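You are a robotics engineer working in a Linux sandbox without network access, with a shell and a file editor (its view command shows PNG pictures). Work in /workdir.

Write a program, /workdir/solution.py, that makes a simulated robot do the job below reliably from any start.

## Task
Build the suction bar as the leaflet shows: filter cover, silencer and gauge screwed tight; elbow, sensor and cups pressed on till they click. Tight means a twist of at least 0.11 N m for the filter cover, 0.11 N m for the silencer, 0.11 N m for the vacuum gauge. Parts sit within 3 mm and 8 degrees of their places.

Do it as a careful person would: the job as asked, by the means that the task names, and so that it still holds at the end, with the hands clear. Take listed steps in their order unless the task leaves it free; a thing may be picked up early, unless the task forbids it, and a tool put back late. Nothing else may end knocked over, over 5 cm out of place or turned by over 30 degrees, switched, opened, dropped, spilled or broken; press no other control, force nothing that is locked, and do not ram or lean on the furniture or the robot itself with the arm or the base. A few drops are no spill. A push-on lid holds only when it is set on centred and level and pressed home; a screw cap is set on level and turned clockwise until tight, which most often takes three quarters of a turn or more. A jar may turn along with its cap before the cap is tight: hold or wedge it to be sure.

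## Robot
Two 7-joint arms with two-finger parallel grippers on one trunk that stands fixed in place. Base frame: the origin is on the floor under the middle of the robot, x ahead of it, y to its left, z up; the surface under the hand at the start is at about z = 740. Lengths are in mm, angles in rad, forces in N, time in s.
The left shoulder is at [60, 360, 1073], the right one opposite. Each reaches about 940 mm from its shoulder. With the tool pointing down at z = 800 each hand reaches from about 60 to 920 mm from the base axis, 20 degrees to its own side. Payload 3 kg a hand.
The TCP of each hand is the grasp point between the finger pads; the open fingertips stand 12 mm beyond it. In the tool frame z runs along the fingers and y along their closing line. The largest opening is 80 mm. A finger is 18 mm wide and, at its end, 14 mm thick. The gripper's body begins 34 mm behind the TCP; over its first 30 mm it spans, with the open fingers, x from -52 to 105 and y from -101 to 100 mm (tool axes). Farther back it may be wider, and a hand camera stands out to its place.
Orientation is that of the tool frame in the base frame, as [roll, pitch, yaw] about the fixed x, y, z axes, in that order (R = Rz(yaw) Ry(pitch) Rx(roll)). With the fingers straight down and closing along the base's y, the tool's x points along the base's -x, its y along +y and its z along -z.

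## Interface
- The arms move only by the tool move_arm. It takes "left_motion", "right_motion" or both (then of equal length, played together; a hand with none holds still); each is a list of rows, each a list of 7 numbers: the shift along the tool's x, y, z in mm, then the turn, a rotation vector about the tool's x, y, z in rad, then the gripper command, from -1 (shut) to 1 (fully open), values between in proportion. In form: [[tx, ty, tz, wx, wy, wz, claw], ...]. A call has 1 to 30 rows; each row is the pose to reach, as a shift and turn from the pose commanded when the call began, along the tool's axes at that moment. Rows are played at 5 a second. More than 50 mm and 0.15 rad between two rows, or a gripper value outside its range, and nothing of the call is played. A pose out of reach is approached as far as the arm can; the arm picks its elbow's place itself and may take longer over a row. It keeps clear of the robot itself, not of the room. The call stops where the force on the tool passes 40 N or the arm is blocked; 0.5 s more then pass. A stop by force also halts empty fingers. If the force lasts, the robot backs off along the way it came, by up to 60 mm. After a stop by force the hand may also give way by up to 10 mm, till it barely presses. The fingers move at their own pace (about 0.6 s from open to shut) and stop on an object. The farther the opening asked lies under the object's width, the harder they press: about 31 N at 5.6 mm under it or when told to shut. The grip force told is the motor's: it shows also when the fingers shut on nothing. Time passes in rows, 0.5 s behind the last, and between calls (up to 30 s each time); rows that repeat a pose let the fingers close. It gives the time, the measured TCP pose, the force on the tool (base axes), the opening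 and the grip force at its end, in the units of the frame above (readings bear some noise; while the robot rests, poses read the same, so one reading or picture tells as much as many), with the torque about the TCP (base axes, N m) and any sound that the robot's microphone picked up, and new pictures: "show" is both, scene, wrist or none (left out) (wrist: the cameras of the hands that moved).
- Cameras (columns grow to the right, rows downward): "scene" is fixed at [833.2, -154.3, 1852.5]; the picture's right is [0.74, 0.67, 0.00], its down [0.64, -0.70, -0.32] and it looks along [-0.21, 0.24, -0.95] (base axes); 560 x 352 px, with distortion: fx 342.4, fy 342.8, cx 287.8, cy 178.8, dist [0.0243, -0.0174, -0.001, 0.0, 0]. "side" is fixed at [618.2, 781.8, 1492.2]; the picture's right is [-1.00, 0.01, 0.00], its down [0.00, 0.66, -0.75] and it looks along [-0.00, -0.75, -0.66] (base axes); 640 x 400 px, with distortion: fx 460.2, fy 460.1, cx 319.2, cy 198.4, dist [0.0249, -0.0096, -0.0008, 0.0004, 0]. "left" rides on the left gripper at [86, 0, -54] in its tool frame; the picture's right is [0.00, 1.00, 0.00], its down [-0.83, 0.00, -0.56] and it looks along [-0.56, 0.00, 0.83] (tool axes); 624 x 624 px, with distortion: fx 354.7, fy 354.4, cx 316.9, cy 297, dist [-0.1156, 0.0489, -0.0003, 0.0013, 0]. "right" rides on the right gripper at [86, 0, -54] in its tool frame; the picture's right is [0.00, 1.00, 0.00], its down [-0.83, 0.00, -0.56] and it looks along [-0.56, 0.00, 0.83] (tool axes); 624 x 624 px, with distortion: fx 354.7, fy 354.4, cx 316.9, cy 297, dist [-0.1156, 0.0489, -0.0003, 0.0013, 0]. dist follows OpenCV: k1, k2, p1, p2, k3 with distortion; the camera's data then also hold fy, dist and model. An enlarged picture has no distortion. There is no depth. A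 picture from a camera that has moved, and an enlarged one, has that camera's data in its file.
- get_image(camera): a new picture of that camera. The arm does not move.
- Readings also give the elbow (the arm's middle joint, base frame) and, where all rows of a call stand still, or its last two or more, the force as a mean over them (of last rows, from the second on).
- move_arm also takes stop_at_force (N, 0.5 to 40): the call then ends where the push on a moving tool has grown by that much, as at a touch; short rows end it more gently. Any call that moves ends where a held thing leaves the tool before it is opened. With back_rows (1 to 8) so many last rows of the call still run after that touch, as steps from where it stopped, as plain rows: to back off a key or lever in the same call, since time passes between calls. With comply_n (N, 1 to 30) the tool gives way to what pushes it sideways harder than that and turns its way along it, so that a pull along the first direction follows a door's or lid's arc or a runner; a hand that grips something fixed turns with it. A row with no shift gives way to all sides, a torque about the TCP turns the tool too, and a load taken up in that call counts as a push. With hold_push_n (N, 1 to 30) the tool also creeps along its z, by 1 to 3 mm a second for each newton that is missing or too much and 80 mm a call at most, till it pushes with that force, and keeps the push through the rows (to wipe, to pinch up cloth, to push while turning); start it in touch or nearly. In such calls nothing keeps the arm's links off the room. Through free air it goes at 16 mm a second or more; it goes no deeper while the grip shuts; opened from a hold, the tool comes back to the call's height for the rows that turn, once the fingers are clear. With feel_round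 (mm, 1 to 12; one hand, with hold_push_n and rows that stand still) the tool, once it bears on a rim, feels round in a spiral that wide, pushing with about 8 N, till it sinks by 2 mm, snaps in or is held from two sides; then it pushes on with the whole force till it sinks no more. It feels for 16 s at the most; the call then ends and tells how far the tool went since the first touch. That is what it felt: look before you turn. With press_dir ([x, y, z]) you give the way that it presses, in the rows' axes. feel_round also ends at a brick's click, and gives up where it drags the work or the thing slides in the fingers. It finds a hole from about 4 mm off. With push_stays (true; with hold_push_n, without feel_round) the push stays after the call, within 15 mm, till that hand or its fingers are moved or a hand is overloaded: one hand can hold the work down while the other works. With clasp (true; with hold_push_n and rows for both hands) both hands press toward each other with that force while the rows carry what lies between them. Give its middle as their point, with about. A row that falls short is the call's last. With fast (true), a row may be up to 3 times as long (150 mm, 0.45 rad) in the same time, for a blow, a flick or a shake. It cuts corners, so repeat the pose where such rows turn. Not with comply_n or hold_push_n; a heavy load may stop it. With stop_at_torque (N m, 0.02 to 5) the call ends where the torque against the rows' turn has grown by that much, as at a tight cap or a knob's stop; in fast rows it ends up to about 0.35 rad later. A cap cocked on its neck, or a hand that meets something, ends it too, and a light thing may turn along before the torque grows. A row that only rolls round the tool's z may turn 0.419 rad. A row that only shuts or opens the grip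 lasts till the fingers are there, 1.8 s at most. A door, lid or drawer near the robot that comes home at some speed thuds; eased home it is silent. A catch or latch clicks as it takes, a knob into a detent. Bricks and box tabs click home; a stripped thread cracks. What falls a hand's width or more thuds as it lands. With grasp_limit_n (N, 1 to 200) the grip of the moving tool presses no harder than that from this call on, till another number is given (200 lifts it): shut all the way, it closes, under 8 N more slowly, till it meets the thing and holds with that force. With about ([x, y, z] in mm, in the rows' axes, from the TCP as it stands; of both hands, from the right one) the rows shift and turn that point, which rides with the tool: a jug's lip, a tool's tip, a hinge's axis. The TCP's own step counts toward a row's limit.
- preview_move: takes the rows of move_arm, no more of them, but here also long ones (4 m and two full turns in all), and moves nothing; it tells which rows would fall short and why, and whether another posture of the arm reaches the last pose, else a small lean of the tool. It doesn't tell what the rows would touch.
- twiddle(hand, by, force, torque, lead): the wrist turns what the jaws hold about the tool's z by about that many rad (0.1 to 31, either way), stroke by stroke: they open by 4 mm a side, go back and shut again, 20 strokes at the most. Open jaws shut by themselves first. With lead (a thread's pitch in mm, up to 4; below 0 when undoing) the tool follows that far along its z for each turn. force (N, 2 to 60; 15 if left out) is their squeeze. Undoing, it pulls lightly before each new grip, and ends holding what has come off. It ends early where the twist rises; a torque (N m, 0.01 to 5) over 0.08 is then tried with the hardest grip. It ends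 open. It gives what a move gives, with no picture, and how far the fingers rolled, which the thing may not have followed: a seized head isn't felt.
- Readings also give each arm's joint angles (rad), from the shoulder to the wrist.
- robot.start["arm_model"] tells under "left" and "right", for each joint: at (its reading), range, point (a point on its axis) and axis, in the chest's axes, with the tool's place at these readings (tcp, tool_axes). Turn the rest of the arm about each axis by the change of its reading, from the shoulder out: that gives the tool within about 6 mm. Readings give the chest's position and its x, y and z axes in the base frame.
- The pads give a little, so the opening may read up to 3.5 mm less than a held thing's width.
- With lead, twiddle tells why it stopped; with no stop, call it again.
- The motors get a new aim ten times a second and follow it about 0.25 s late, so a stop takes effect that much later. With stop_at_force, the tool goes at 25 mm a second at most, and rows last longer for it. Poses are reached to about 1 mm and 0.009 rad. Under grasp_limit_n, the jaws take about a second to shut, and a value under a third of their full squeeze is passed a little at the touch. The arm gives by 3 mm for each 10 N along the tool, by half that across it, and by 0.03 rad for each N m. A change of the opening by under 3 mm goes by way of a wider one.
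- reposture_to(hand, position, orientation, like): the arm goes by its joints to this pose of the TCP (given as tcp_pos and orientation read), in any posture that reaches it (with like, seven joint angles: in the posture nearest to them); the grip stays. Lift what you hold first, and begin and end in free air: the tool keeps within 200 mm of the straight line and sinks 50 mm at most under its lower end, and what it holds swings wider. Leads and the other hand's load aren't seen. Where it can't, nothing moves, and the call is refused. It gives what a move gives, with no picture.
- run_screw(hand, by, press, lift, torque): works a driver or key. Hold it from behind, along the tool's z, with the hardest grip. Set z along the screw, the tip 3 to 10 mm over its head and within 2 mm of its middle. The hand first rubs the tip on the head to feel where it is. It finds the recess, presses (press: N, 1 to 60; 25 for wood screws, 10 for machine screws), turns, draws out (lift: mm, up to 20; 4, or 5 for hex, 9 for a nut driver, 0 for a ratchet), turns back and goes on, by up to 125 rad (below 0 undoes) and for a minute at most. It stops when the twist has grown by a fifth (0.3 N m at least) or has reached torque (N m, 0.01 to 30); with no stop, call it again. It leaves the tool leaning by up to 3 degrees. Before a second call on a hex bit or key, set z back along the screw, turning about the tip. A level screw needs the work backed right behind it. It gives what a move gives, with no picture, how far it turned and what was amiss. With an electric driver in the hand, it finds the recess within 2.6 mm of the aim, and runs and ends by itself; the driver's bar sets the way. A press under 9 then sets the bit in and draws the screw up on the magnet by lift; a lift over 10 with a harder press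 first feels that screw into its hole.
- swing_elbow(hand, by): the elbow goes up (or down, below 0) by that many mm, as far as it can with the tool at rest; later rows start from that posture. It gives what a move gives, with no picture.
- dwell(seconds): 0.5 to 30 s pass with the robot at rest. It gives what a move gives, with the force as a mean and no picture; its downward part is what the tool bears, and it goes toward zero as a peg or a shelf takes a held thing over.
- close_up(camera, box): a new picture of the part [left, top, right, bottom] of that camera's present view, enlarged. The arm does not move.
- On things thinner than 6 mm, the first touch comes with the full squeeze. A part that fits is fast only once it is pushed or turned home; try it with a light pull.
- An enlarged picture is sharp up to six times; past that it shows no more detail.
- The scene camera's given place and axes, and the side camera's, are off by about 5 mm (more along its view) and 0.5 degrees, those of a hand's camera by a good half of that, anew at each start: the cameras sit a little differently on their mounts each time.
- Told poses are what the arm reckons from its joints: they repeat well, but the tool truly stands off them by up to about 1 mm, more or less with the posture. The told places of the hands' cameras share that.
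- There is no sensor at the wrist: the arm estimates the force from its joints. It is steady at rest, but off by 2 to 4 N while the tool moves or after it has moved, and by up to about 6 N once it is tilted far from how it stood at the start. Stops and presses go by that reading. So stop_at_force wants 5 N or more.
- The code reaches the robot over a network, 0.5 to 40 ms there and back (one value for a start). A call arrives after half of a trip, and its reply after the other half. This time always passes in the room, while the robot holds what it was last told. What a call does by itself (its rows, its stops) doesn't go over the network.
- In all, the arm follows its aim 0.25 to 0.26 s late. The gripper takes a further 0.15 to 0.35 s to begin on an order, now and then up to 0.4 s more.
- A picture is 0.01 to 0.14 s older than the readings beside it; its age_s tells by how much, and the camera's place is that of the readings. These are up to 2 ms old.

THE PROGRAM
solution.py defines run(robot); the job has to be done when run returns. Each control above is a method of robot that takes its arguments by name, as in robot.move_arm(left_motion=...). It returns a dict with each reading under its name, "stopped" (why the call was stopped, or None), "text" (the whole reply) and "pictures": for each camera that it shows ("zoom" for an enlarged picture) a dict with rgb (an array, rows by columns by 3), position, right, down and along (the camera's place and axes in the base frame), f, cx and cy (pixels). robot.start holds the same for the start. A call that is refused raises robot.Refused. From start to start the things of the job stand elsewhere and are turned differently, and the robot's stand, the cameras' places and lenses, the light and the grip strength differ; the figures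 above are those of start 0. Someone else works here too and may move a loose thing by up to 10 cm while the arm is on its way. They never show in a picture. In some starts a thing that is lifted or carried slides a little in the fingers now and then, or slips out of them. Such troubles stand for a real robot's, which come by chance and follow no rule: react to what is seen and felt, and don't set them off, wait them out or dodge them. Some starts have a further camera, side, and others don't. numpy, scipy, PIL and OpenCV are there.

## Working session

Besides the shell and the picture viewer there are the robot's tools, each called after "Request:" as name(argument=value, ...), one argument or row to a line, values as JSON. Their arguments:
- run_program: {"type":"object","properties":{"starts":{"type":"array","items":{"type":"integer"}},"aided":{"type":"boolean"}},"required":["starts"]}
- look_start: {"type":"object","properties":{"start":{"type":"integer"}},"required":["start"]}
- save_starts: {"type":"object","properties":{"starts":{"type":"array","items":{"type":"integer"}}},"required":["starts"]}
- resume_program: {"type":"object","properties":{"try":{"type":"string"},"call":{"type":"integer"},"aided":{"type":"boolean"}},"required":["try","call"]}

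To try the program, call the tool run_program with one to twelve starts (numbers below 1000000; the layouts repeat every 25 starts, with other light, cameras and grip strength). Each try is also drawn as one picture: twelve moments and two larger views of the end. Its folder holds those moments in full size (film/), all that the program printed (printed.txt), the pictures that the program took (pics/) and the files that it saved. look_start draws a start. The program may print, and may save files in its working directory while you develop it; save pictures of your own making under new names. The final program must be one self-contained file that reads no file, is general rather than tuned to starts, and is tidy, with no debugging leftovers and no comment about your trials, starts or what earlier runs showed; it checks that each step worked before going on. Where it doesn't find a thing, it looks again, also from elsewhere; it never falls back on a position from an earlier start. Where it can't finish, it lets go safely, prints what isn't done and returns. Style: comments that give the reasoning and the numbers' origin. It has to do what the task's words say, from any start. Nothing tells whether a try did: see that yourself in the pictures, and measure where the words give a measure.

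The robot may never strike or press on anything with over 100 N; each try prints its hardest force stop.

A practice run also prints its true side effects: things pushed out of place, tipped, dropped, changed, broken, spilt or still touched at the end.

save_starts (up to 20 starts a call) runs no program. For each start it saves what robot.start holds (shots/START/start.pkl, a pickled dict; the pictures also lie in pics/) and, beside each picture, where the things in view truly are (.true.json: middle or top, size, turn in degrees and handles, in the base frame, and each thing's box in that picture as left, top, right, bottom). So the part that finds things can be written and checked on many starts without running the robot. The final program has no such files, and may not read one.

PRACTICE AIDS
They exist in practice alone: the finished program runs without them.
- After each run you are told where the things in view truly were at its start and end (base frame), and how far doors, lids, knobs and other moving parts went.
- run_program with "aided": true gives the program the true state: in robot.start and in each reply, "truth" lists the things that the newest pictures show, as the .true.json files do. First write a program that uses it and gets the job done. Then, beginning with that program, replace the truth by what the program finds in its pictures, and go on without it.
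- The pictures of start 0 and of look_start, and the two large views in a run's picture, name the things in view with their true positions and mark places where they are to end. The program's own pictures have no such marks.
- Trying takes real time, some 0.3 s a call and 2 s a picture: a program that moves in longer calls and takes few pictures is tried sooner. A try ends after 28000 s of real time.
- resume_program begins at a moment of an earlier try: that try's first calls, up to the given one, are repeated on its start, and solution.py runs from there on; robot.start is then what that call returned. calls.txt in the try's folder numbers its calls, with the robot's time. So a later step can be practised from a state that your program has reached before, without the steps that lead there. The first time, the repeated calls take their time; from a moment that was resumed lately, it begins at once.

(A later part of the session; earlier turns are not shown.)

```bash
cd /workdir && cat src/c_vision.py
```

```text
# -------------------------------------------------------------------- seeing

STILL = np.zeros((1, 3))  # as a list of shifts to try: none at all


class View:
    """A picture with its camera. screens are (shape, pose) pairs that stand in its way."""

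    def __init__(self, picture, mount=np.eye(4), screens=(), white=None):
        axes = np.c_[picture["right"], picture["down"], picture["along"]]
        self.told = pose(picture["position"], Rotation.from_matrix(axes).as_matrix())
        self.T = self.told @ mount
        self.screens = list(screens)
        self.focal = np.array([picture["f"], picture.get("fy", picture["f"])])
        self.centre = np.array([picture["cx"], picture["cy"]]) - 0.5  # told from a pixel's corner
        self.distortion = picture.get("dist", np.zeros(5))
        self.image = cv2.GaussianBlur(np.asarray(picture["rgb"], np.float32), (0, 0), 0.8)
        self.size = np.array(self.image.shape[1::-1])
        # Most of a picture is plain, so its median slope is that of the camera's grain.
        self.grain = max(0.5, float(np.median(norm(np.diff(self.image[::5], axis=1)))))
        self.white = self.table_colour() if white is None else white
        self.maps = {}

    @property
    def eye(self):
        return self.T[:3, 3]

    def table_colour(self):
        """The table makes up the brighter part of the colourless pixels."""
        pixels = self.image[::4, ::4].reshape(-1, 3)
        tint = np.ptp(pixels, axis=1) / (pixels.mean(1) + 1)
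        pixels = pixels[tint <= max(0.25, np.percentile(tint, 10))]
        order = np.argsort(pixels.mean(1))
        return np.median(pixels[order[int(0.6 * len(order)):int(0.9 * len(order))]], axis=0) + 1

    def project(self, points):
        p = (np.asarray(points, float) - self.eye) @ self.T[:3, :3]
        depth = np.maximum(p[..., 2], 1.0)
        x, y = np.clip(p[..., 0] / depth, -3, 3), np.clip(p[..., 1] / depth, -3, 3)
        k1, k2, p1, p2, k3 = self.distortion
        r2 = x * x + y * y
        gain = 1 + r2 * (k1 + r2 * (k2 + r2 * k3))
        bent = [x * gain + 2 * p1 * x * y + p2 * (r2 + 2 * x * x),
                y * gain + 2 * p2 * x * y + p1 * (r2 + 2 * y * y)]
        return np.stack(bent, -1) * self.focal + self.centre

    def scale(self, point):
        """Pixels per mm at a point."""
        return self.focal[0] / norm(point - self.eye)

    def holds(self, pixels):
        return ((pixels > 2) & (pixels < self.size - 3)).all(-1)

    def shows(self, points, others=()):
        """Which points are in the picture, and 1.5 mm clear of whatever stands before them."""
        shown = self.holds(self.project(points))
        for shape, T in [*self.screens, *others]:
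            back = inverse(T)
            shown &= ~shape.hides(apply(back, points), apply(back, self.eye), 1.5)
        return shown

    def read(self, values, pixels):
        """A map's values at the nearest pixels, zero outside the picture."""
        pixels = pixels.astype(np.float32)
        return cv2.remap(values, pixels, None, cv2.INTER_NEAREST, borderValue=0)

    def colour(self, name):
        """How well each pixel, from 0 to 1, fits one of the COLOURS."""
        if name == "ribbed":
            return self.ribbed
        if name not in self.maps:
            hue, saturations, brightnesses = COLOURS[name]
            h, s, v = self.tones
            miss = ((s - np.clip(s, *saturations)) / 0.05) ** 2 + (np.log(v / np.clip(v, *brightnesses)) / 0.25) ** 2
            if hue is not None:
                # The paler a colour, the more a tint of the light shifts its hue.
                miss += ((np.abs(wrap(h - hue, 360)) - 3 - 1.6 / np.maximum(s, 0.1)).clip(0) / 4) ** 2
            self.maps[name] = np.exp(-miss).astype(np.float32)
        return self.maps[name]

    @cached_property
    def tones(self):
        return cv2.split(cv2.cvtColor((self.image / self.white + 0.02).astype(np.float32), cv2.COLOR_RGB2HSV))

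    @cached_property
    def busy(self):
        """From 0 to 1, how much the brightness ripples within a millimetre or two."""
        grey, mm = self.image.mean(2), self.focal[0] / 200
        mean = cv2.GaussianBlur(grey, (0, 0), 1 + 0.8 * mm)
        return cv2.GaussianBlur(np.minimum(np.abs(grey - mean) / (0.06 * mean + self.grain), 1), (0, 0), 1 + mm)

    @cached_property
    def ribbed(self):
        """A spring has no colour of its own, but it ripples all over."""
        steel = cv2.GaussianBlur(self.colour("steel"), (0, 0), 1 + self.focal[0] / 200)
        return np.clip(2.5 * self.busy - 0.9, 0, 1) * steel

    def edge_field(self, blur):
        """Edges as vectors of twice their normal's angle, so that clutter sums to nothing."""
        blur = max(0.5, round(2 * blur) / 2)
        if blur not in self.maps:
            smooth = cv2.GaussianBlur(self.image, (0, 0), blur)
            gx, gy = (cv2.Sobel(smooth, -1, *order, scale=1 / 8) for order in ((1, 0), (0, 1)))
            xx, yy, xy = (np.einsum("ijk,ijk->ij", a, b) for a, b in ((gx, gx), (gy, gy), (gx, gy)))
            slope = np.sqrt(xx + yy) + 1e-6
            # Measured against its surroundings, a faint edge counts nearly as much as a bold one.
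            nearby = cv2.GaussianBlur(slope, (0, 0), 3 * blur + 1.5) + self.grain / (0.5 + blur)
            strength = np.clip(slope / nearby - 0.5, 0, 1) / slope ** 2
            self.maps[blur] = np.dstack([(xx - yy) * strength, 2 * xy * strength])
        return self.maps[blur]

    def outline(self, shape, T, others, step):
        """The edge points of a thing at T that show, their pixels, and the normals there."""
        points, directions = shape.edges(apply(inverse(T), self.eye), step)
        world = apply(T, points)
        shown = self.shows(world, others)
        world, directions = world[shown], directions[shown] @ T[:3, :3].T
        pixels = self.project(world)
        tangents = self.project(world + 0.01 * directions) - pixels
        return world, pixels, tangents[:, ::-1] * (-1, 1) / (norm(tangents)[:, None] + 1e-12)

    def moved_pixels(self, points, shifts):
        """Pixels of the points under each of many small shifts: shifts by points by 2."""
        pixels = self.project(points)
        slopes = self.project(points + np.eye(3)[:, None]) - pixels
        return pixels + (shifts @ slopes.reshape(3, -1)).reshape(len(shifts), -1, 2)

    def edge_match(self, shape, T, shifts, others, coarse):
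        """How well the edges match under each shift, if they may be coarse mm off."""
        points, _, normals = self.outline(shape, T, others, max(1.0, 2 * coarse))
        if len(points) < 8:
            return np.zeros(len(shifts))
        field = self.edge_field(coarse * self.scale(T[:3, 3]))
        nx, ny = normals.T
        wanted = np.c_[nx * nx - ny * ny, 2 * nx * ny].ravel()
        seen = self.read(field, self.moved_pixels(points, shifts))
        return seen.reshape(len(shifts), -1) @ wanted / len(points)

    def colour_match(self, kind, T, shifts):
        """How well all of a part's patches that face the camera match, under each shift."""
        eye = apply(inverse(T), self.eye)
        steep = (eye[2] - kind.height / 2) / norm(eye - kind.height / 2 * UP)
        in_sight = {"side": abs(steep) < 0.97, "top": steep > 0.45, "foot": steep < -0.45, "always": True}
        patches, matches = [patch for patch in kind.patches if in_sight[patch[1]]], []
        for colour, group in itertools.groupby(patches, FIRST):
            for _, where, points in group:
                points = apply(T @ spin(bearing(eye)) if where == "side" else T, points)
                matches.append(self.read(self.colour(colour), self.moved_pixels(points, shifts)).mean(1))
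            if np.max(matches) < 0.3:
                break
        if np.max(matches, initial=0) < 0.3:
            return np.zeros(len(shifts))
        # A gleam may wash out any one patch.
        return np.exp(np.log(0.15 + 0.85 * np.minimum(1.3 * np.array(matches), 1)).mean(0))

    def nearest_edges(self, pixels, normals, reach):
        """How far along each normal the likeliest edge lies, and how far to trust it."""
        steps = span(reach + 1.5, 0.5)
        lines = pixels[:, None] + steps[:, None] * normals[:, None]
        tangents = normals[:, None, ::-1] * (-1, 1)
        profile = np.mean([cv2.remap(self.image, (lines + aside * tangents).astype(np.float32), None,
                                     cv2.INTER_CUBIC, borderMode=cv2.BORDER_REPLICATE)
                           for aside in (-1.5, 0, 1.5)], axis=0)
        slope = norm(profile[:, 2:] - profile[:, :-2])
        before, here, after, steps = slope[:, :-2], slope[:, 1:-1], slope[:, 2:], steps[2:-2]
        merit = ((here >= before) & (here > after)) * np.sqrt(here) * np.exp(-(steps / reach) ** 2)
        best = np.arange(len(pixels)), merit.argmax(1)
        a, b, c = before[best], here[best], after[best]
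        between = np.clip(0.25 * (a - c) / np.minimum(a - 2 * b + c, -1e-6), -0.25, 0.25)
        return steps[best[1]] + between, np.clip(b / self.grain / 2 - 0.8, 0, 1) * (merit[best] > 0)


def fit(views, shape, T, spread, others=(), reach=1.5, frame=None, expected=None):
    """Move a thing from T till its edges lie on those of the views.

    spread says how far it may shift and turn from the expected pose, along and about the axes
    of frame; reach is how many mm its edges may be off at first. Gives the pose, and the share
    of its edges that are really there.
    """
    frame = pose(T[:3, 3]) if frame is None else frame
    expected = T if expected is None else expected
    stiffness = np.diag(np.array(spread, float) ** -2)
    for reach in [*np.geomspace(reach, 0.35, 6), 0.35]:
        rows = []
        for view in views:
            scale = view.scale(T[:3, 3])
            points, pixels, normals = view.outline(shape, T, others, max(0.7, 3 / scale))
            if len(points) < 8:
                continue
            limit = max(1.2, reach * np.median(view.scale(points)))
            miss, trust = view.nearest_edges(pixels, normals, limit)
            pull = ((view.project(points + 0.01 * np.eye(3)[:, None]) - pixels) * normals).sum(2).T / 0.01
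            pull = pull @ frame[:3, :3]
            lever = np.cross(apply(inverse(frame), points), pull)
            rows.append(np.c_[np.c_[pull, lever, miss] / limit, trust])
        if not rows:
            return T, 0.0
        rows = np.vstack(rows)
        slopes, miss, trust = rows[:, :6], rows[:, 6], rows[:, 7]
        so_far = inverse(frame) @ T @ inverse(expected) @ frame
        so_far, step = np.r_[so_far[:3, 3], rotvec(so_far)], np.zeros(6)
        for _ in range(5):
            # Stray edges get little weight; neighbours err alike, so each counts for little.
            weighted = slopes.T * trust / (1 + ((miss - slopes @ step) / 0.5) ** 2) ** 2
            step = np.linalg.solve(weighted @ slopes + stiffness, weighted @ miss - stiffness @ so_far)
        T = frame @ pose(step[:3], step[3:]) @ inverse(frame) @ T
    return T, float(np.mean(trust * np.exp(-((miss - slopes @ step) / 0.6) ** 2)))


def best_matches(view, shape, poses, shifts, others, coarse, count=1):
    """The best few of all the poses under all the shifts, at most one for each pose."""
    found = []
    for T in poses:
        match = view.edge_match(shape, T, shifts, others, coarse)
        found.append((match.max(), pose(shifts[match.argmax()]) @ T))
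    return [T for _, T in sorted(found, key=FIRST, reverse=True)[:count]]


def spot_bar(view):
    """Rough pose of the bar from its red top, and how far that patch is from the bar's size."""
    x, y = np.arange(200, 1200, 2), np.arange(-800, 800, 2)  # all that the arms can reach
    plane = grid(x, y, [TABLE + BAR_SIZE[2]]).reshape(len(x), len(y), 3)
    red = (view.read(view.colour("red"), view.project(plane)) > 0.4).astype(np.uint8)
    red = cv2.morphologyEx(red, cv2.MORPH_OPEN, np.ones((3, 3)))
    count, labels, stats, _ = cv2.connectedComponentsWithStats(red)
    if count < 2:
        return np.inf, None
    patch = plane[labels == 1 + np.argmax(stats[1:, cv2.CC_STAT_AREA])][:, :2]
    middle, sides, degrees = cv2.minAreaRect(patch.astype(np.float32))
    yaw = wrap(np.radians(degrees + 90 * (sides[0] > sides[1])), np.pi)
    return norm(np.sort(sides) - BAR_SIZE[:2]), pose((*middle, TABLE), yaw * UP)


def find_bar(view, near):
    """The bar's pose in a view, from a guess some 25 mm off, and the share of edges found."""
    poses = [near @ spin(end + yaw) for end in (0, np.pi) for yaw in span(0.06, 0.02)]
    guesses = best_matches(view, BAR, poses, grid(span(27, 3), span(27, 3), [0]), (), 2.0, count=3)
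    poses = [T @ spin(yaw) for T in guesses for yaw in span(0.01, 0.01)]
    guesses = best_matches(view, BAR, poses, grid(span(6, 1.5), span(6, 1.5), span(4, 2)), (), 1.0, count=3)
    fits = [fit([view], BAR, T, (5, 5, 5, 0.01, 0.01, 0.03), reach=3) for T in guesses]
    return max(fits, key=SECOND)


def find_pads(view, tool):
    """Where the open pads seem to be, from the tool's told pose, and the share of their edges found."""
    view = copy.copy(view)
    view.screens = []
    shifts = grid(span(9, 0.6), span(9, 0.6), span(14, 1)) @ view.T[:3, :3].T
    [T] = best_matches(view, PADS, [tool], shifts, (), 0.3)
    return fit([view], PADS, T, (9, 9, 9, 0.005, 0.005, 0.005), reach=0.8)


def calibrate(sightings):
    """The bar's pose and each hand camera's true mount, from (hand, view, bar as seen there).

    The bar stands still, so it has to come out in one place from all sides, and the pads have to
    come out on the tool.
    """
    hands = list(dict.fromkeys(hand for hand, _, _ in sightings))
    rough = sightings[-1][2]
    rough = pose((*rough[:2, 3], TABLE), bearing(rough[:3, 0]) * UP)
    on_bar, on_pads = [], []
    for hand, view, T in sightings:
        points = view.outline(BAR, T, (), 12)[0]
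        on_bar.append((hands.index(hand), view.told, apply(inverse(T), points), apply(inverse(view.T), points)))
        T, quality = find_pads(view, view.told @ inverse(hand.camera))
        if quality > 0.7:
            on_pads.append((hands.index(hand), hand.camera, apply(inverse(view.T), T[:3, 3])))

    def unpack(x):
        return rough @ pose(x[:3], x[3] * UP), [pose(m[:3], m[3:]) for m in x[4:].reshape(-1, 6)]

    # What the task says of the mounts; a told pose is good to about half a millimetre.
    spread = np.array([50, 50, 0.7, 0.1] + [2, 2, 4, 0.004, 0.004, 0.004] * len(hands))

    def misses(x):
        bar, mounts = unpack(x)
        rows = [(apply(told @ mounts[i], seen) - apply(bar, points)).ravel() / 0.5 / np.sqrt(len(points))
                for i, told, points, seen in on_bar]
        rows += [apply(camera @ mounts[i], seen) / 0.2 for i, camera, seen in on_pads]
        return np.concatenate([*rows, x / spread])

    bar, mounts = unpack(least_squares(misses, 0 * spread, x_scale=spread).x)
    return bar, dict(zip(hands, mounts))


def rests(kind, fallen):
    """Poses in which a part rests on z = 0 with its middle over the origin."""
    poses = [spin(turn) for turn in around(24) if turn == 0 or turn < kind.period]
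    for up in kind.ups if fallen else ():
        T = pose(turn=(0, -np.arccos(up[2]), 0)) @ spin(-np.arctan2(up[1], up[0]))
        T = pose((*-kind.middle(T)[:2], -kind.lowest(T))) @ T
        poses += [spin(turn) @ T for turn in around(24 if kind.period or up[2] > -0.9 else 1)]
    return poses


def spot_parts(view, kind, poses, centre, radius, levels, others):
    """Parts of a kind within about radius of centre, as (merit, pose), the best first.

    poses are the rests to try, and levels(point) the heights on which a part may rest there.
    """
    shifts = grid(span(15, 1.5), span(15, 1.5), [0])
    tiles = grid(span(radius + 14, 30), span(radius + 14, 30), [0]) + (*centre[:2], 0)
    tiles[:, 2] = [np.mean(levels(tile)) for tile in tiles]
    middles = tiles + kind.middle(poses[-1])
    # Only near an edge and near its most telling colour is it worth matching a part.
    nearby = np.ones([int(50 * np.median(view.scale(middles)))] * 2)
    hints = np.minimum(cv2.dilate(cv2.blur(view.colour(kind.patches[0][0]), (3, 3)), nearby),
                       cv2.dilate(view.busy, nearby))
    guesses = []
    for tile, rest in itertools.product(tiles[view.read(hints, view.project(middles)[None])[0] > 0.35], poses):
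        T = pose(tile) @ rest
        match = view.colour_match(kind, T, shifts)
        likely = np.flatnonzero(match > 0.25)
        if len(likely):
            match = match[likely] * view.edge_match(kind.shape, T, shifts[likely], (), 0.8)
            guesses.append((match.max(), pose(shifts[likely[match.argmax()]]) @ T))
    guesses.sort(key=FIRST, reverse=True)
    found = []
    while guesses and guesses[0][0] > 0.06 and len(found) < 6:
        place = kind.middle(guesses[0][1])
        here = [T for _, T in guesses if norm(kind.middle(T) - place) < 15][:2 + len(poses) // 6]
        guesses = [guess for guess in guesses if norm(kind.middle(guess[1]) - place) >= 15]
        # Along the line of sight, a part's size tells on which level it rests.
        sight = (view.eye - place) / (view.eye - place)[2]
        fits = [examine(view, kind, pose(sight * (level - kind.lowest(T))) @ T, others)
                for T in here for level in levels(place)]
        found.append(max(fits, key=FIRST))
    return sorted(found, key=FIRST, reverse=True)


def settle(view, kind, T, others, headings=(0,)):
    """Slide a part about on its level, by up to 3 mm, and turn it, to where its edges match best."""
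    shifts = grid(span(3, 0.5), span(3, 0.5), [0])
    if len(headings) > 1:
        poses = [turn_about(kind.middle(T), heading * UP) @ T for heading in headings]
        [T] = best_matches(view, kind.shape, poses, shifts, others, 0.75)
    return best_matches(view, kind.shape, [T @ spin(turn) for turn in around(kind.phases)], shifts, others, 0.3)[0]


def examine(view, kind, T, others, credit=0.0):
    """Fit a part that rests near T. Gives a merit from 0 to 1, for its colours and edges, and its pose.

    Its colours are taken to match by credit at least.
    """
    def screens():
        return [*others, *[(kind.stand, T)] * bool(kind.stand and slant(T) < 0.1)]

    T = settle(view, kind, T, screens(), span(0.1, 0.1) if kind.period or abs(T[2, 2]) < 0.99 else [0])
    T, quality = fit([view], kind.shape, T, (3, 3, 2, 0.002, 0.002, 0.3), screens(), 0.8, pose(kind.middle(T)))
    shown = min(1, view.shows(apply(T, kind.shape.cloud), others).mean() / 0.6)
    edges = max(0, view.edge_match(kind.shape, T, STILL, screens(), 0.3)[0])
    return max(credit, view.colour_match(kind, T, STILL)[0]) * np.sqrt(quality * edges) * shown, T


def find_held(view, kind, T, pinch):
    """Fit a part that was at T when the pads closed on it. Gives a merit from 0 to 1, and its pose.

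    pinch is the tool's frame at the pads, between which the part can only slide and swing.
    """
    line, sight = pinch[:3, 1], (kind.middle(T) - view.eye) / norm(kind.middle(T) - view.eye)
    ways = np.array([np.cross(line, sight), line, sight])

    def polished(guess):
        [guess] = best_matches(view, kind.shape, [guess], grid(span(2, 0.25), span(1, 0.25), [0]) @ ways, (), 0.2)
        frame = pose(kind.middle(guess), np.c_[np.cross(line, guess[:3, 2]), line, guess[:3, 2]])
        moved, quality = fit([view], kind.shape, guess, (3, 1, 3, 0.01, 0.1, 0.3), (), 0.8, frame)
        slid = norm(apply(moved @ inverse(T), pinch[:3, 3]) - pinch[:3, 3])
        # The farther it would have had to slide and swing, the better its edges have to match.
        return quality - 0.007 * slid - 0.2 * slant(inverse(T) @ moved), moved

    unmoved = [T @ spin(turn) for turn in around(kind.phases)]
    poses = [turn_about(pinch[:3, 3], swing * line) @ guess for guess in unmoved for swing in span(0.42, 0.07)]
    shifts = grid(span(13, 0.6), span(1.5, 0.7), span(10, 2.5)) @ ways
    best = max(map(polished, unmoved + best_matches(view, kind.shape, poses, shifts, (), 0.4, count=6)), key=FIRST)
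    # A fit sticks fast most easily in what shows least, so those ways are shaken up till it convinces.
    shakes = np.random.default_rng(0).normal(0, (5, 0.13, 2, 1.2 * (kind.phases > 1)), (120, 4))
    for number, (depth, swing, slide, turn) in enumerate(shakes):
        if number >= 10 and best[0] > 0.77:
            break
        shaken = pose(depth * sight) @ turn_about(kind.middle(best[1]), swing * line) @ best[1]
        best = max(best, polished(shaken @ pose(slide * UP, turn * UP)), key=FIRST)
    return best


def find_seated(view, kind, home, way, others):
    """Fit a part on its seat, at home or up to way above. Gives a merit from 0 to 1, and its pose.

    Colours are of no help here, as the parts mirror the red bar.
    """
    turns = [turn for turn in around(24) if turn < kind.period] or around(kind.phases)
    fits = []
    # Some of a part's rings match at other heights too, so its home has the benefit of the doubt.
    for doubt, heights in ((0, span(1.5, 0.5)), (0.1, np.arange(3, way + 1, 0.7))):
        shifts = grid(span(2.1, 0.7), span(2.1, 0.7), heights)
        for T in best_matches(view, kind.shape, [home @ spin(turn) for turn in turns], shifts, others, 0.35, count=4):
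            T, quality = fit([view], kind.shape, T, (0.7, 0.7, 2, 0.02, 0.02, 0.3), others, 0.8)
            edges = max(0, view.edge_match(kind.shape, T, STILL, others, 0.3)[0])
            fits.append((np.sqrt(quality * edges) - doubt, T))
    return max(fits, key=FIRST)


def find_leaflet(views, bar):
    """The pose of the leaflet's stand behind the bar, and the share of its lines found."""
    places = grid(span(40, 40) + 125, span(120, 40), [0])
    poses = [bar @ pose(place, yaw * UP) for place in places for yaw in span(0.45, 0.03)]
    shifts, others = grid(span(20, 4), span(20, 4), [0]), [(block(50, 180, 0, 30), bar)]
    guesses = [T @ pose((0, panels * 80.5, 0))  # one column of panels looks much like the next
               for view in views for T in best_matches(view, LEAFLET, poses, shifts, others, 2.5)
               for panels in (-1, 0, 1)]
    fits = [fit(views, LEAFLET, T, (9, 9, 1, 0.003, 0.01, 0.05), others, reach=6) for T in guesses]
    return max(fits, key=SECOND)


def find_tray(views, size, slots, parts, level):
    """The pose of a tray from any two of the parts that still stand in their slots, or None."""
    pairs = [(np.array(at), part.T[:2, 3]) for kind, at in slots for part in parts if part.kind is kind]
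    poses = [pose((*(p + q) / 2, level), (bearing(q - p) - bearing(b - a)) * UP) @ pose((*-(a + b) / 2, 0))
             for (a, p), (b, q) in itertools.combinations(pairs, 2)
             if norm(a - b) > 70 and abs(norm(a - b) - norm(p - q)) < 5]
    rim = wire(rectangle(size[0] / 2, size[1] / 2, TRAY))
    return max(poses, key=lambda T: sum(view.edge_match(rim, T, STILL, (), 2.0)[0] for view in views), default=None)


def bare_places(views, near, level):
    """Plain places within 90 mm of those in near, and so on the table: x, y and how far the nearest edge is."""
    x, y = np.arange(300, 1000, 2), np.arange(-400, 400, 2)
    plane = grid(x, y, [level]).reshape(len(x), len(y), 3)
    room = np.zeros(plane.shape[:2])
    for view in views:
        plain = view.shows(plane.reshape(-1, 3)).reshape(room.shape) & (view.read(view.busy, view.project(plane)) < 0.45)
        room = np.maximum(room, 2 * cv2.distanceTransform(plain.astype(np.uint8), cv2.DIST_L2, 5))
    places = np.dstack([plane[..., :2], room])[::3, ::3].reshape(-1, 3)
    return places[KDTree(np.reshape(near, (-1, 2))).query(places[:, :2])[0] < 90]
```

```bash
cd /workdir && cat src/a_geom.py; cat tmp/dev.py; cat tmp/drop.py; cat tmp/lg.sh tmp/rg.sh; cat tmp/lib.py
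```

```text
"""Builds the suction bar.

Everything is found by matching edge models of the kit to the pictures of the hand cameras.
Each part is measured before it is gripped, again in the fingers over its seat, and once more
after it has been let go. A part that is not where it should be is searched for, stood up again
if it has fallen, and fitted anew. Lengths are in mm, angles in rad, forces in N.
"""
import copy
import itertools
from dataclasses import dataclass
from functools import cached_property
from operator import itemgetter

import cv2
import numpy as np
from scipy.optimize import least_squares
from scipy.spatial import KDTree
from scipy.spatial.distance import cdist
from scipy.spatial.transform import Rotation

UP = np.array([0.0, 0.0, 1.0])
FIRST, SECOND = itemgetter(0), itemgetter(1)


class Trouble(Exception):
    """A step did not give what it should; the message says what was seen or felt."""


# ------------------------------------------------------------------ geometry

def pose(position=(0, 0, 0), turn=(0, 0, 0)):
    """4 x 4 transform from a position and a rotation vector or matrix."""
    T = np.eye(4)
    turn = np.array(turn, float)
    T[:3, :3] = turn if turn.ndim == 2 else Rotation.from_rotvec(turn).as_matrix()
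    T[:3, 3] = position
    return T


def apply(T, points):
    return np.asarray(points, float) @ T[:3, :3].T + T[:3, 3]


def inverse(T):
    return np.linalg.inv(T)


def spin(angle):
    return pose(turn=angle * UP)


def turn_about(point, turn):
    return pose(point, turn) @ pose(-point)


def rotvec(T):
    return Rotation.from_matrix(T[:3, :3]).as_rotvec()


def bearing(v):
    return np.arctan2(v[..., 1], v[..., 0])


def slant(T):
    """Angle between a pose's z axis and the vertical."""
    return float(np.arccos(np.clip(T[2, 2], -1, 1)))


def wrap(angle, period=2 * np.pi):
    return (angle + period / 2) % period - period / 2


def norm(v):
    return np.linalg.norm(v, axis=-1)


def around(count):
    return np.arange(count) * 2 * np.pi / count


def span(half, step):
    return np.arange(-int(half / step), int(half / step) + 1) * float(step)


def grid(*axes):
    return np.stack(np.meshgrid(*axes, indexing="ij"), -1).reshape(-1, len(axes)).astype(float)


def circle(r, z, at=(0, 0), angles=np.linspace(0, 2 * np.pi, 73)):
    angles = np.asarray(angles, float)
    return np.c_[at[0] + r * np.cos(angles), at[1] + r * np.sin(angles), z + 0 * angles]


def along(line, step):
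    """Points about step apart on a polyline, and its directions there."""
    legs = np.diff(line, axis=0)
    lengths = norm(legs)
    ends = np.cumsum(lengths)
    count = max(2, int(ends[-1] / step))
    way = (np.arange(count) + 0.5) * ends[-1] / count
    leg = np.searchsorted(ends, way)
    directions = legs[leg] / lengths[leg, None]
    return np.asarray(line)[leg + 1] - directions * (ends[leg] - way)[:, None], directions


class Shape:
    """A thing as a camera sees it: edges to look for, and solids that hide edges."""

    def __init__(self, wires=(), walls=(), cones=(), boxes=()):
        self.wires = list(wires)  # polyline and radius: 0 is a sharp edge, more a rounded one
        self.walls = list(walls)  # upright cones whose outline shows: x, y, z0, r0, z1, r1
        self.cones = list(cones)  # solid, given like walls and with the radius of a bore
        self.boxes = list(boxes)  # solid: lowest corner, highest corner

    def __add__(self, other):
        return Shape(self.wires + other.wires, self.walls + other.walls,
                     self.cones + other.cones, self.boxes + other.boxes)

    def edges(self, eye, step):
        """Points about step apart on the edges that show from eye, and their directions."""
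        edges = []
        for line, radius in self.wires:
            points, directions = along(line, step)
            aside = np.cross(directions, eye - points)
            aside /= norm(aside)[:, None] + 1e-9
            edges += [(points + r * aside, directions) for r in {-radius, radius}]
        for x, y, z0, r0, z1, r1 in self.walls:
            # The outline runs where the line of sight grazes the cone.
            toward = eye[:2] - (x, y)
            cosine = (r0 + (r1 - r0) * (eye[2] - z0) / (z1 - z0)) / (norm(toward) + 1e-9)
            if abs(cosine) < 1:
                angles = bearing(toward) + np.arccos(cosine) * np.array([-1, 1])
                edges += [along(line, step) for line in
                          zip(circle(r0, z0, (x, y), angles), circle(r1, z1, (x, y), angles))]
        points, directions = (np.vstack(column) for column in zip(*edges))
        shown = ~self.hides(points, eye, -0.15)
        return points[shown], directions[shown]

    def hides(self, points, eye, grow):
        """Which points have one of the solids, grown by so much, between them and eye."""
        ray = eye - points
        ray[np.abs(ray) < 1e-9] = 1e-9
        hidden = np.zeros(len(points), bool)
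        for low, high in self.boxes:
            a = (np.subtract(low, grow) - points) / ray
            b = (np.add(high, grow) - points) / ray
            hidden |= np.minimum(a, b).max(1).clip(0) < np.maximum(a, b).min(1).clip(None, 1)
        for x, y, z0, r0, z1, r1, bore in self.cones:
            a = (z0 - grow - points[:, 2]) / ray[:, 2]
            b = (z1 + grow - points[:, 2]) / ray[:, 2]
            t0, t1 = np.minimum(a, b).clip(0), np.maximum(a, b).clip(None, 1)
            # Between the end planes, (distance from the axis)^2 - radius^2 is a parabola in t.
            slope = (r1 - r0) / (z1 - z0)
            r, dr = r0 + grow + slope * (points[:, 2] - z0), slope * ray[:, 2]
            off = points[:, :2] - (x, y)
            A = (ray[:, :2] ** 2).sum(1) - dr ** 2
            B = (ray[:, :2] * off).sum(1) - r * dr
            C = (off ** 2).sum(1) - r ** 2
            t = np.array([t0, t1, np.clip(-B / np.maximum(A, 1e-9), t0, t1)])
            through = norm(off + t[:2, :, None] * ray[:, :2]).max(0) < bore - grow
            hidden |= (t0 < t1) & ((A * t * t + 2 * B * t + C).min(0) < 0) & ~through
        return hidden

    @cached_property
    def cloud(self):
        """Points about 5 mm apart all over the thing, for keeping clear of it."""
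        points = [along(line, 5)[0] + radius * way
                  for line, radius in self.wires for way in np.r_[np.eye(3), -np.eye(3)][:6 if radius else 1]]
        for x, y, z0, r0, z1, r1 in {*(cone[:6] for cone in self.cones), *self.walls}:
            angles = around(4 * max(3, int(max(r0, r1) / 3)))
            points += [circle(r0 + t * (r1 - r0), z0 + t * (z1 - z0), (x, y), angles)
                       for t in np.linspace(0, 1, 2 + int((z1 - z0) / 7))]
        for low, high in self.boxes:
            sides = [np.linspace(a, b, 2 + int((b - a) / 10)) for a, b in zip(low, high)]
            points.append(grid(sides[0], sides[1], high[2:]))
        return np.vstack(points)


def wire(line, radius=0.0):
    return Shape(wires=[(np.array(line, float), radius)])


def turned(*profile, rings, at=(0, 0), bore=0.0):
    """A turned body from its (radius, height) profile; rings numbers the corners that show."""
    cones = [(*at, z0, r0, z1, r1, bore) for (r0, z0), (r1, z1) in zip(profile, profile[1:]) if z1 > z0]
    return Shape(wires=[(circle(*profile[i], at), 0.0) for i in rings], cones=cones,
                 walls=[cone[:6] for cone in cones if cone[4] - cone[2] > 3.5])


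def rings(*circles):
    """Sharp round edges about the axis, each given by radius and height."""
    return Shape(wires=[(circle(r, z), 0.0) for r, z in circles])


class Coil(Shape):
    """A wound wire that passes the given heights turn by turn. From afar only its outline counts."""

    def __init__(self, r, wire_r, heights):
        turns = np.linspace(0, len(heights) - 1, 12 * len(heights) - 11)
        line = circle(r, np.interp(turns, range(len(heights)), heights), angles=2 * np.pi * turns)
        super().__init__(wires=[(line[:13], wire_r), (line[-13:], wire_r)],
                         walls=[(0, 0, heights[0], r + 0.8 * wire_r, heights[-1], r + 0.8 * wire_r)],
                         cones=[(0, 0, 0, r - wire_r, heights[-2], r - wire_r, 0)])
        self.whole, self.beads, self.wire_r = wire(line, wire_r), along(line, wire_r)[0], wire_r
        self.tube = turned((r + wire_r / 2, heights[1]), (r + wire_r / 2, heights[-2]), rings=[], bore=r - wire_r / 2)

    def edges(self, eye, step):
        if step > 1.5 * self.wire_r:
            return super().edges(eye, step)
        points, directions = self.whole.edges(eye, step)
        # Where turns lie before turns, edges match nearly anywhere, so only every fourth point counts.
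        inner = self.tube.hides(points, eye, 0) | self.tube.hides(points, 2 * points - eye, 0)
        counted = ~inner | (np.arange(len(points)) % 4 == 0)
        points, directions = points[counted], directions[counted]
        sight = (eye - points) / norm(eye - points)[:, None]
        ahead = sight @ self.beads.T - (sight * points).sum(1)[:, None]
        aside = cdist(points, self.beads, "sqeuclidean") - ahead ** 2
        shown = ~((ahead > 0) & (aside < (0.9 * self.wire_r) ** 2)).any(1)
        return points[shown], directions[shown]


def rectangle(half_x, half_y, z, at=(0, 0)):
    return [(at[0] + i * half_x, at[1] + j * half_y, z)
            for i, j in ((-1, -1), (1, -1), (1, 1), (-1, 1), (-1, -1))]


def hexagon(r, z, at):
    return wire(circle(r, z, at, np.linspace(0, 2 * np.pi, 7)))


def block(half_x, half_y, z0, z1, at=(0, 0)):
    return Shape(boxes=[((at[0] - half_x, at[1] - half_y, z0), (at[0] + half_x, at[1] + half_y, z1))])


def rounded_block(half_x, half_y, height, r):
    """A block on z = 0 whose twelve edges are rounded with radius r."""
    x, y = half_x - r, half_y - r
    low, high = rectangle(x, y, r), rectangle(x, y, height - r)
    solid = block(half_x, y, r, height - r) + block(x, half_y, r, height - r) + block(x, y, 0, height)
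    return sum((wire(line, r) for line in (low, high, *zip(low[:4], high[:4]))), solid)




# ======================= development tail =======================
import pickle, time, sys, traceback, functools
np.set_printoptions(precision=1, suppress=True, linewidth=200)
_LOG = open('log.txt', 'w', buffering=1)
_S = dict(n=0, t=0.0, truth={}, k=0, view=None, fit=[], rec=[])
def _log(*a): print(f"[{_S['n']:3d} {_S['t']:6.1f}]", *a, file=_LOG)
class _Robot:
    def __init__(s, r): s._r = r; s.start = r.start; s.Refused = r.Refused; s._truth(r.start)
    def _truth(s, rep):
        tr = rep.get('truth')
        if not tr: return
        _S['rawtruth'] = tr
    def __getattr__(s, name):
        f = getattr(s._r, name)
        def call(**kw):
            _S['n'] += 1
            rep = f(**kw); _S['t'] = rep.get('clock', _S['t']); s._truth(rep)
            if name == 'move_arm':
                h = 'left' if 'left_motion' in kw else 'right'
                o = {k: v for k, v in kw.items() if 'motion' not in k}
                _log('     mv', h[0], len(kw[h + '_motion']), np.array(rep[h + '_tcp_pos']), 'yaw %.2f' % rep[h + '_orientation'][2], 'F', np.array(rep[h + '_contact_force']), 'Mz', rep[h + '_moment'][2], 'w', rep[h + '_gripper_width'], rep[h + '_gripper_force'], o or '', 'STOP ' + rep['stopped'].split('):')[-1].split(';')[0][:70] if rep['stopped'] else '', 'HEARD ' + str(rep['heard']) if rep.get('heard') else '')
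            elif name not in ('get_image', 'close_up'): _log('    ', name, kw, rep['text'][:300].replace('\n', ' '))
            else: _S['pic'] = list(rep['pictures'].values())[0]
            return rep
        return call
def _overlay(view, items, text):
    im = np.clip(view.image, 0, 255).astype(np.uint8)[..., ::-1].copy()
    for k, (shape, T, others) in enumerate(items):
        _, px, _ = view.outline(shape, T, others, max(0.7, 7 / view.scale(T[:3, 3])))
        for p in px: cv2.circle(im, tuple(int(round(x * 8)) for x in p), 9, [(0, 255, 0), (255, 0, 255)][k % 2], -1, cv2.LINE_AA, 3)
    cv2.putText(im, text, (3, 615), 0, 0.9, (0, 255, 255), 2)
    cv2.imwrite(f"o{_S['n']:03d}_{text.split()[0]}_{text.split()[1]}.jpg", im)
def _d(A, B):
    return np.r_[B[:3, 3] - A[:3, 3], np.degrees(rotvec(B @ inverse(A)))]
_fit = fit
def fit(views, shape, T, spread, others=(), *a, **k):
    R, q = _fit(views, shape, T, spread, others, *a, **k); _S['fit'].append((views[0], shape, T, R, q, others)); _S['fit'] = _S['fit'][-40:]; return R, q
_spot = spot_parts
def spot_parts(view, kind, *a, **k):
    t = time.process_time(); F = _spot(view, kind, *a, **k); _S['view'] = view; _S['found'] = F
    _log('   spot', kind.name, '%.1fs' % (time.process_time() - t), *['%.2f %s s%.0f' % (m, T[:3, 3], np.degrees(slant(T))) for m, T in F[:5] if m > .2]); return F
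def _short(k): return k.name.split()[-1]
def _keep(tag, **kw): _S['rec'].append(dict(tag=tag, n=_S['n'], pic=_S.get('pic'), truth=_S.get('rawtruth'), **{'VT': _S.get('VT'), **kw}))
def _wrap(cls, name):
    def deco(g):
        f = getattr(cls, name)
        setattr(cls, name, lambda self, *a, **k: g(f, self, *a, **k))
    return deco
@_wrap(Hand, 'view')
def _(f, h, *a):
    v = f(h, *a); _S['VT'] = v.T; return v
def _true(kind, T):
    """truth minus estimate for the nearest thing of this kind"""
    c = [t for t in _S.get('rawtruth') or [] if _short(kind) in t['name']]
    if not c: return ''
    p = apply(T, kind.shape.cloud); m = kind.middle(T) + (6 * T[:3, 1] if kind is ELBOW else 0)
    t = min(c, key=lambda t: norm(np.array(t['centre']) - m)); d = np.array(t['centre']) - m
    return f"TRUE d {d} tilt {t.get('tilt')} vs {np.degrees(slant(T)):.0f}" if norm(d) < 25 else 'TRUE far'
@_wrap(Bench, 'survey')
def _(f, b, **k):
    f(b, **k); _log('BAR', b.bar[:3, 3], rotvec(b.bar)[2].round(4), 'scenery', len(b.scenery), 'trays', len(b.trays), 'missing', [k.name for k in KINDS if b.missing(k)], 'spots', *[s[1][:2] for s in b.free_spots(b.loose[-1])])
@_wrap(Job, 'attempt')
def _(f, job, seat, **k):
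    _log('== SEAT', SEATS.index(seat), seat.kind.name); b = job.bench; _S['seat'] = SEATS.index(seat)
    _keep('state', seat=SEATS.index(seat), bar=b.bar, mounts=[h.mount for h in b.hands], scenery=b.scenery, trays=b.trays, failed=list(b.failed), bare=b.bare, loose=[(p.kind.name, p.T) for p in b.loose], fitted=[(SEATS.index(s), p.T) for s, p in b.fitted.items()])
    try: return f(job, seat, **k)
    except Trouble as e: _log('TROUBLE', e); raise
@_wrap(Bench, 'search')
def _(f, b, kind, fallen):
    _log('  SEARCH', kind.name, fallen, b.trail.get(kind, [0])[0]); f(b, kind, fallen); _log('  SEARCHED missing', b.missing(kind), *[f'{p.middle} s{np.degrees(slant(p.T)):.0f} {_true(kind, p.T)}' for p in b.loose[-1:] if p.kind is kind])
@_wrap(Bench, 'take_stock')
def _(f, b, view, kinds, centre, radius, fallen):
    n = len(b.loose); f(b, view, kinds, centre, radius, fallen)
    if len(kinds) == 1:
        _overlay(view, [(p.kind.shape, p.T, ()) for p in b.loose[n:]], f'search {_short(kinds[0])}')
        _keep('search', kind=kinds[0].name, VT=view.T, white=view.white, screens=view.screens[0][1], centre=centre, bar=b.bar)
@_wrap(Bench, 'relocate')
def _(f, b, hand, part):
    T = part.T
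    try: f(b, hand, part)
    finally:
        m = _S['found'][0][0] if _S['found'] else 0
        _log('  RELOC', _short(part.kind), '%.2f' % m, part.middle, _d(T, part.T), _true(part.kind, part.T))
        _overlay(_S['view'], [(part.kind.shape, part.T, b.screens(part.T[:3, 3], part))], f'reloc {_short(part.kind)} {m:.2f}')
        _keep('reloc', kind=part.kind.name, T0=T, T=part.T, mount=hand.mount, white=hand.white, hand=hand.T, w=hand.width, bar=b.bar)
@_wrap(Job, 'pick')
def _(f, job, grasp, *a, **k):
    _log('  PLAN', grasp.hand.name, 'cost %.1f' % grasp.cost, grasp.stance[:3], np.degrees(grasp.stance[3:]), 'w', grasp.width, 'uplean %.0f' % np.degrees(upright_lean(grasp.held))); return f(job, grasp, *a, **k)
@_wrap(Bench, 'measure_held')
def _(f, b, grasp):
    H = grasp.held; t = time.process_time(); r = f(b, grasp); h = grasp.hand; part = grasp.part
    _log('  HELD', _short(part.kind), 'tool d', grasp.held[:3, 3] - H[:3, 3], 'swing %.1f' % np.degrees(upright_lean(grasp.held) - upright_lean(H)), 'q %.2f' % _S['merit'], '%.0fs' % (time.process_time() - t), _true(part.kind, grasp.carried))
    _overlay(_S['fit'][-1][0], [(part.kind.shape, h.T @ grasp.held, ())], f"held {_short(part.kind)} {_S['merit']:.2f}")
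    _keep('held', kind=part.kind.name, T0=h.T @ H, T=h.T @ grasp.held, mount=h.mount, white=h.white, hand=h.T, w=h.width, bar=b.bar); return r
_fh, _fs = find_held, find_seated
def find_held(*a): r = _fh(*a); _S['merit'] = r[0]; return r
def find_seated(*a): r = _fs(*a); _S['seated'] = (a[0], *r, a[-1]); return r
@_wrap(Bench, 'local_bar')
def _(f, b, *a):
    r = f(b, *a); v, sh, T, R, q, o = _S['fit'][-1]; p = pose((v.eye[0], v.eye[1], 790))
    _log('  LBAR q %.2f' % q, _d(p, R @ inverse(T) @ p)); _S['lbar'] = r; return r
@_wrap(Job, 'set_on')
def _(f, job, seat):
    r = f(job, seat); _log('  SET foot-home', job.grasp.carried[:3, 3] - r[:3, 3], np.degrees(job.grasp.hand.stance[3:])); return r
@_wrap(Job, 'set_down')
def _(f, job, d):
    g = job.grasp; f(job, d); p = job.bench.loose[-1]; _log('  DOWN', p.middle, 's%.0f' % np.degrees(slant(p.T)), np.degrees(g.hand.stance[3:]))
@_wrap(Bench, 'inspect')
def _(f, b, hand, seat):
    part = f(b, hand, seat); v, q, R, o = _S['seated']; d = _d(b.home(seat), R)
    _log('  SEATED', _short(seat.kind), b.in_place(part), 'q %.2f' % q, d[:3], 'tilt %.1f' % np.degrees(slant(R)), 'yaw %.1f' % d[5] if seat.kind.period else '', _true(seat.kind, R)); _overlay(v, [(seat.kind.shape, R, o)], f'seated {_short(seat.kind)} {q:.2f}')
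    _keep('seated', kind=seat.kind.name, seat=SEATS.index(seat), T=R, mount=hand.mount, white=hand.white, hand=hand.T, w=hand.width, bar=b.bar, lbar=_S.get('lbar')); return part
_run = run
def run(robot):
    try: _run(_Robot(robot))
    except Exception: _log(traceback.format_exc()); print(traceback.format_exc()[-600:])
    _log('TRUTH', *[f"{t['name']} {t['centre']} {t['yaw']} {t.get('tilt')};" for t in _S.get('rawtruth') or []])
    pickle.dump(_S['rec'], open('rec.pkl', 'wb')); _log('END cpu', time.process_time())


# ======================= injected drops =======================
_P = 0.4
_rng = None; _done = set()
@_wrap(Job, 'carry')
def _(f, job, stance):
    global _rng
    _rng = _rng or np.random.default_rng(int(abs(job.bench.bar[0, 3]) * 1e4))
    if _S['seat'] not in _done:
        _done.add(_S['seat']); _S['drop'] = _rng.random() < (_P * 1.4 if 8 <= _S['seat'] <= 14 else _P * 0.7)
    try: return f(job, stance)
    finally: _S['drop'] = False
@_wrap(Hand, 'send')
def _(f, hand, moves, **k):
    if not (_S.get('drop') and hand.opening == 0 and len(moves) > 3): return f(hand, moves, **k)
    _S['drop'] = False; n = int(_rng.integers(1, len(moves))); claw = (hand.width + 8) / 40 - 1
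    seq = list(moves[:n + 1]) + [moves[n]] * 8
    rows = [[float(v) for v in (*m, claw if n - 1 <= i < n + 4 else -1)] for i, m in enumerate(seq)]
    hand.reply = hand.robot.move_arm(**{f"{hand.name}_motion": rows}); hand.reply['stopped'] = 'dropped on purpose'; hand.aim = hand.T
    hand.robot.dwell(seconds=2); kind = SEATS[_S['seat']].kind
    tr = hand.robot.get_image(camera='scene').get('truth') or []
    _log('  DROP', kind.name, 'at', hand.T[:3, 3], *[f"{t['centre']} t{t['tilt']}" for t in tr if _short(kind) in t['name'] and t['tilt'] > 5])
    return hand.reply['stopped']
_lost = set()
@_wrap(Job, 'complete')
def _(f, job, seat):
    if seat.at in _lost: return
    try: f(job, seat)
    except Trouble as e:
        _log('GAVE UP', SEATS.index(seat), e); _lost.add(seat.at); job.grasp and job.let_go()
        b = job.bench; b.loose = [p for p in b.loose if p.kind is not seat.kind or (p.upright and not p.seat)]
        b.fitted[seat] = Part(seat.kind, pose((0, 0, 0)), seat)
def print(*a, file=None, _p=print):
    if file or not str(a[0]).startswith('Trouble'): _p(*a, file=file)
#!/bin/bash
# lg.sh run pattern [n]: compact log lines
grep -E "$2" /workdir/runs/$1/log.txt | sed -E 's/ +/ /g; s/\[ /[/g; s/^\[([0-9]+) [0-9.]+\]/\1/; s/-0\. /0 /g; s/\. / /g; s/; the commanded.*//' | cut -c1-${W:-200} | head -${3:-200}
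#!/bin/bash
# rg.sh run from to
awk -F'[][ ]+' -v a=$2 -v b=$3 '$2>=a && $2<=b' /workdir/runs/${1/_/_start}/log.txt | grep -vE "${X:-spot}" | sed -E "s/ +/ /g; s/\[ /[/g; s/^\[([0-9]+) [0-9.]+\]/\1/; s/ Mz [-0-9.]+//; s/, 'press_dir[^}]*//; s/'//g; s/the force on the tool changed by as much as was asked/F/; s/stop_at_/@/" | cut -c1-${W:-170}
import glob,pickle,json,time,sys
for _f in sorted(glob.glob('/workdir/src/[a-z]_*.py')): exec(compile(open(_f).read(),_f,'exec'))
np.set_printoptions(precision=2,suppress=True,linewidth=170)
def truth(s):
    T={}
    for f in glob.glob(f'/workdir/shots/{s%25}/pics/*.true.json'):
        for t in json.load(open(f))['things']: T[(t['name'],tuple(t['centre']))]=t
    out=[]
    for t in T.values():
        n=t['name'].split()[-1]; c=np.array(t['centre'][:2]+[748.]); a=np.radians(t['yaw']); u=np.array([np.cos(a),np.sin(a),0])
        if n=='elbow': c=c+6*u
        out.append((n,c,a))
        if n=='cartridge': out+=[(m,c+60*(i+1)*u,a) for i,m in enumerate(['silencer','gauge','sensor'])]
    return out
def overlay(view,items,scale=1,text=''):
    im=np.clip(view.image,0,255).astype(np.uint8)[...,::-1].copy()
    im=cv2.resize(im,None,fx=scale,fy=scale,interpolation=cv2.INTER_CUBIC)
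    for k,(shape,T,*rest) in enumerate(items):
        _,px,_=view.outline(shape,T,rest[0] if rest else (),max(0.7,4/view.scale(T[:3,3])/scale))
        for p in (px+.5)*scale-.5: cv2.circle(im,tuple(int(round(x*8)) for x in p),6,[(0,255,0),(255,0,255),(0,255,255)][k%3],-1,cv2.LINE_AA,3)
    cv2.putText(im,text,(3,16),0,0.55,(0,255,255),1)
    return im
def montage(ims,cols,out='/workdir/tmp/a.png',sc=1):
    ims=[cv2.resize(i,None,fx=sc,fy=sc,interpolation=cv2.INTER_AREA) for i in ims]
    H=max(i.shape[0] for i in ims);W=max(i.shape[1] for i in ims)
    ims=[cv2.copyMakeBorder(i,0,H-i.shape[0],0,W-i.shape[1],0) for i in ims]
    while len(ims)%cols: ims.append(np.zeros_like(ims[0]))
    cv2.imwrite(out,np.vstack([np.hstack(ims[i:i+cols]) for i in range(0,len(ims),cols)]))
KN={k.name:k for k in KINDS}
def recs(pattern,tags,kinds=None):
    out=[]
    for f in sorted(glob.glob(f'/workdir/runs/{pattern}/rec.pkl')):
        st=None
        for r in pickle.load(open(f,'rb')):
            if r['tag']=='state': st=r
            if r['tag'] in tags and (kinds is None or r.get('kind','').split()[-1] in kinds):
                r['run']=f.split('/')[-2].replace('start',''); r['state']=st; out.append(r)
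    return out
def rview(r): return View(r['pic'],r['mount'],[(gripper_shape(r['w']),r['hand'])])
def rtruth(r,T=None):
    k=KN[r['kind']]; T=r['T'] if T is None else T
    c=[t for t in r['truth'] or [] if t['name'].split()[-1]==k.name.split()[-1]]
    return min(c,key=lambda t:norm(np.array(t['centre'])-k.middle(T))) if c else None
def rothers(r):
    st=r['state']; p=r['T'][:3,3]
    th=[(KN[n].shape,T) for n,T in st['loose'] if norm(T[:2,3]-p[:2])>12]+[(SEATS[i].kind.shape,T) for i,T in st['fitted']]
    return [(BAR,r['bar'])]+[(s,T) for s,T in th if norm(T[:2,3]-p[:2])<75]
def crop(im,view,point,mm,size=400,scale=1):
    c=(view.project(point)+.5)*scale; h=mm*view.scale(point)*scale
    M=np.array([[size/2/h,0,size/2-c[0]*size/2/h],[0,size/2/h,size/2-c[1]*size/2/h]])
    return cv2.warpAffine(im,M,(size,size),flags=cv2.INTER_LINEAR)
import functools
@functools.cache
def rwhite(run):
    run=run.replace('_','_start'); out={}
    for h in ('left','right'):
        f=sorted(glob.glob(f'/workdir/runs/{run}/pics/*_{h}.png'))
        f=[x for x in f if not x.split('/')[-1].startswith('000')][2]
        v=View.__new__(View); v.image=cv2.GaussianBlur(cv2.imread(f)[...,::-1].astype(np.float32),(0,0),.8); out[h]=v.table_colour()
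    return out
def rhand(r):
    if 'mount' in r: return 'right' if np.allclose(r['mount'],r['state']['mounts'][0]) else 'left'
    return 'left' if r['centre'][1]>0 else 'right'
def rview(r):
    w=r.get('white'); w=rwhite(r['run'])[rhand(r)] if w is None else w
    if r['tag']=='search':
        v=View(r['pic'],screens=[(gripper_shape(80),r['screens'])],white=w); v.T=r['VT']; return v
    v=View(r['pic'],r['mount'],[(gripper_shape(r['w']),r['hand'])],w); v.T=r.get('VT',v.T); return v
def rbench(r):
    b=Bench.__new__(Bench); st=r['state']; b.bar=r['bar']; b.scenery=st['scenery']; b.bare=st['bare']; b.trail={}; b.trays=st.get('trays',[]); b.failed=[]
    b.loose=[Part(KN[n],T) for n,T in st['loose'] if 'T' not in r or norm(T[:2,3]-r['T'][:2,3])>12]; b.fitted={SEATS[i]:Part(SEATS[i].kind,T,SEATS[i]) for i,T in st['fitted']}
    return b
class FakeHand:
    def __init__(s,r): s.v=rview(r); s.T=r['hand']; s.width=r['w']
    def look_closely(s,*a): return s.v
```

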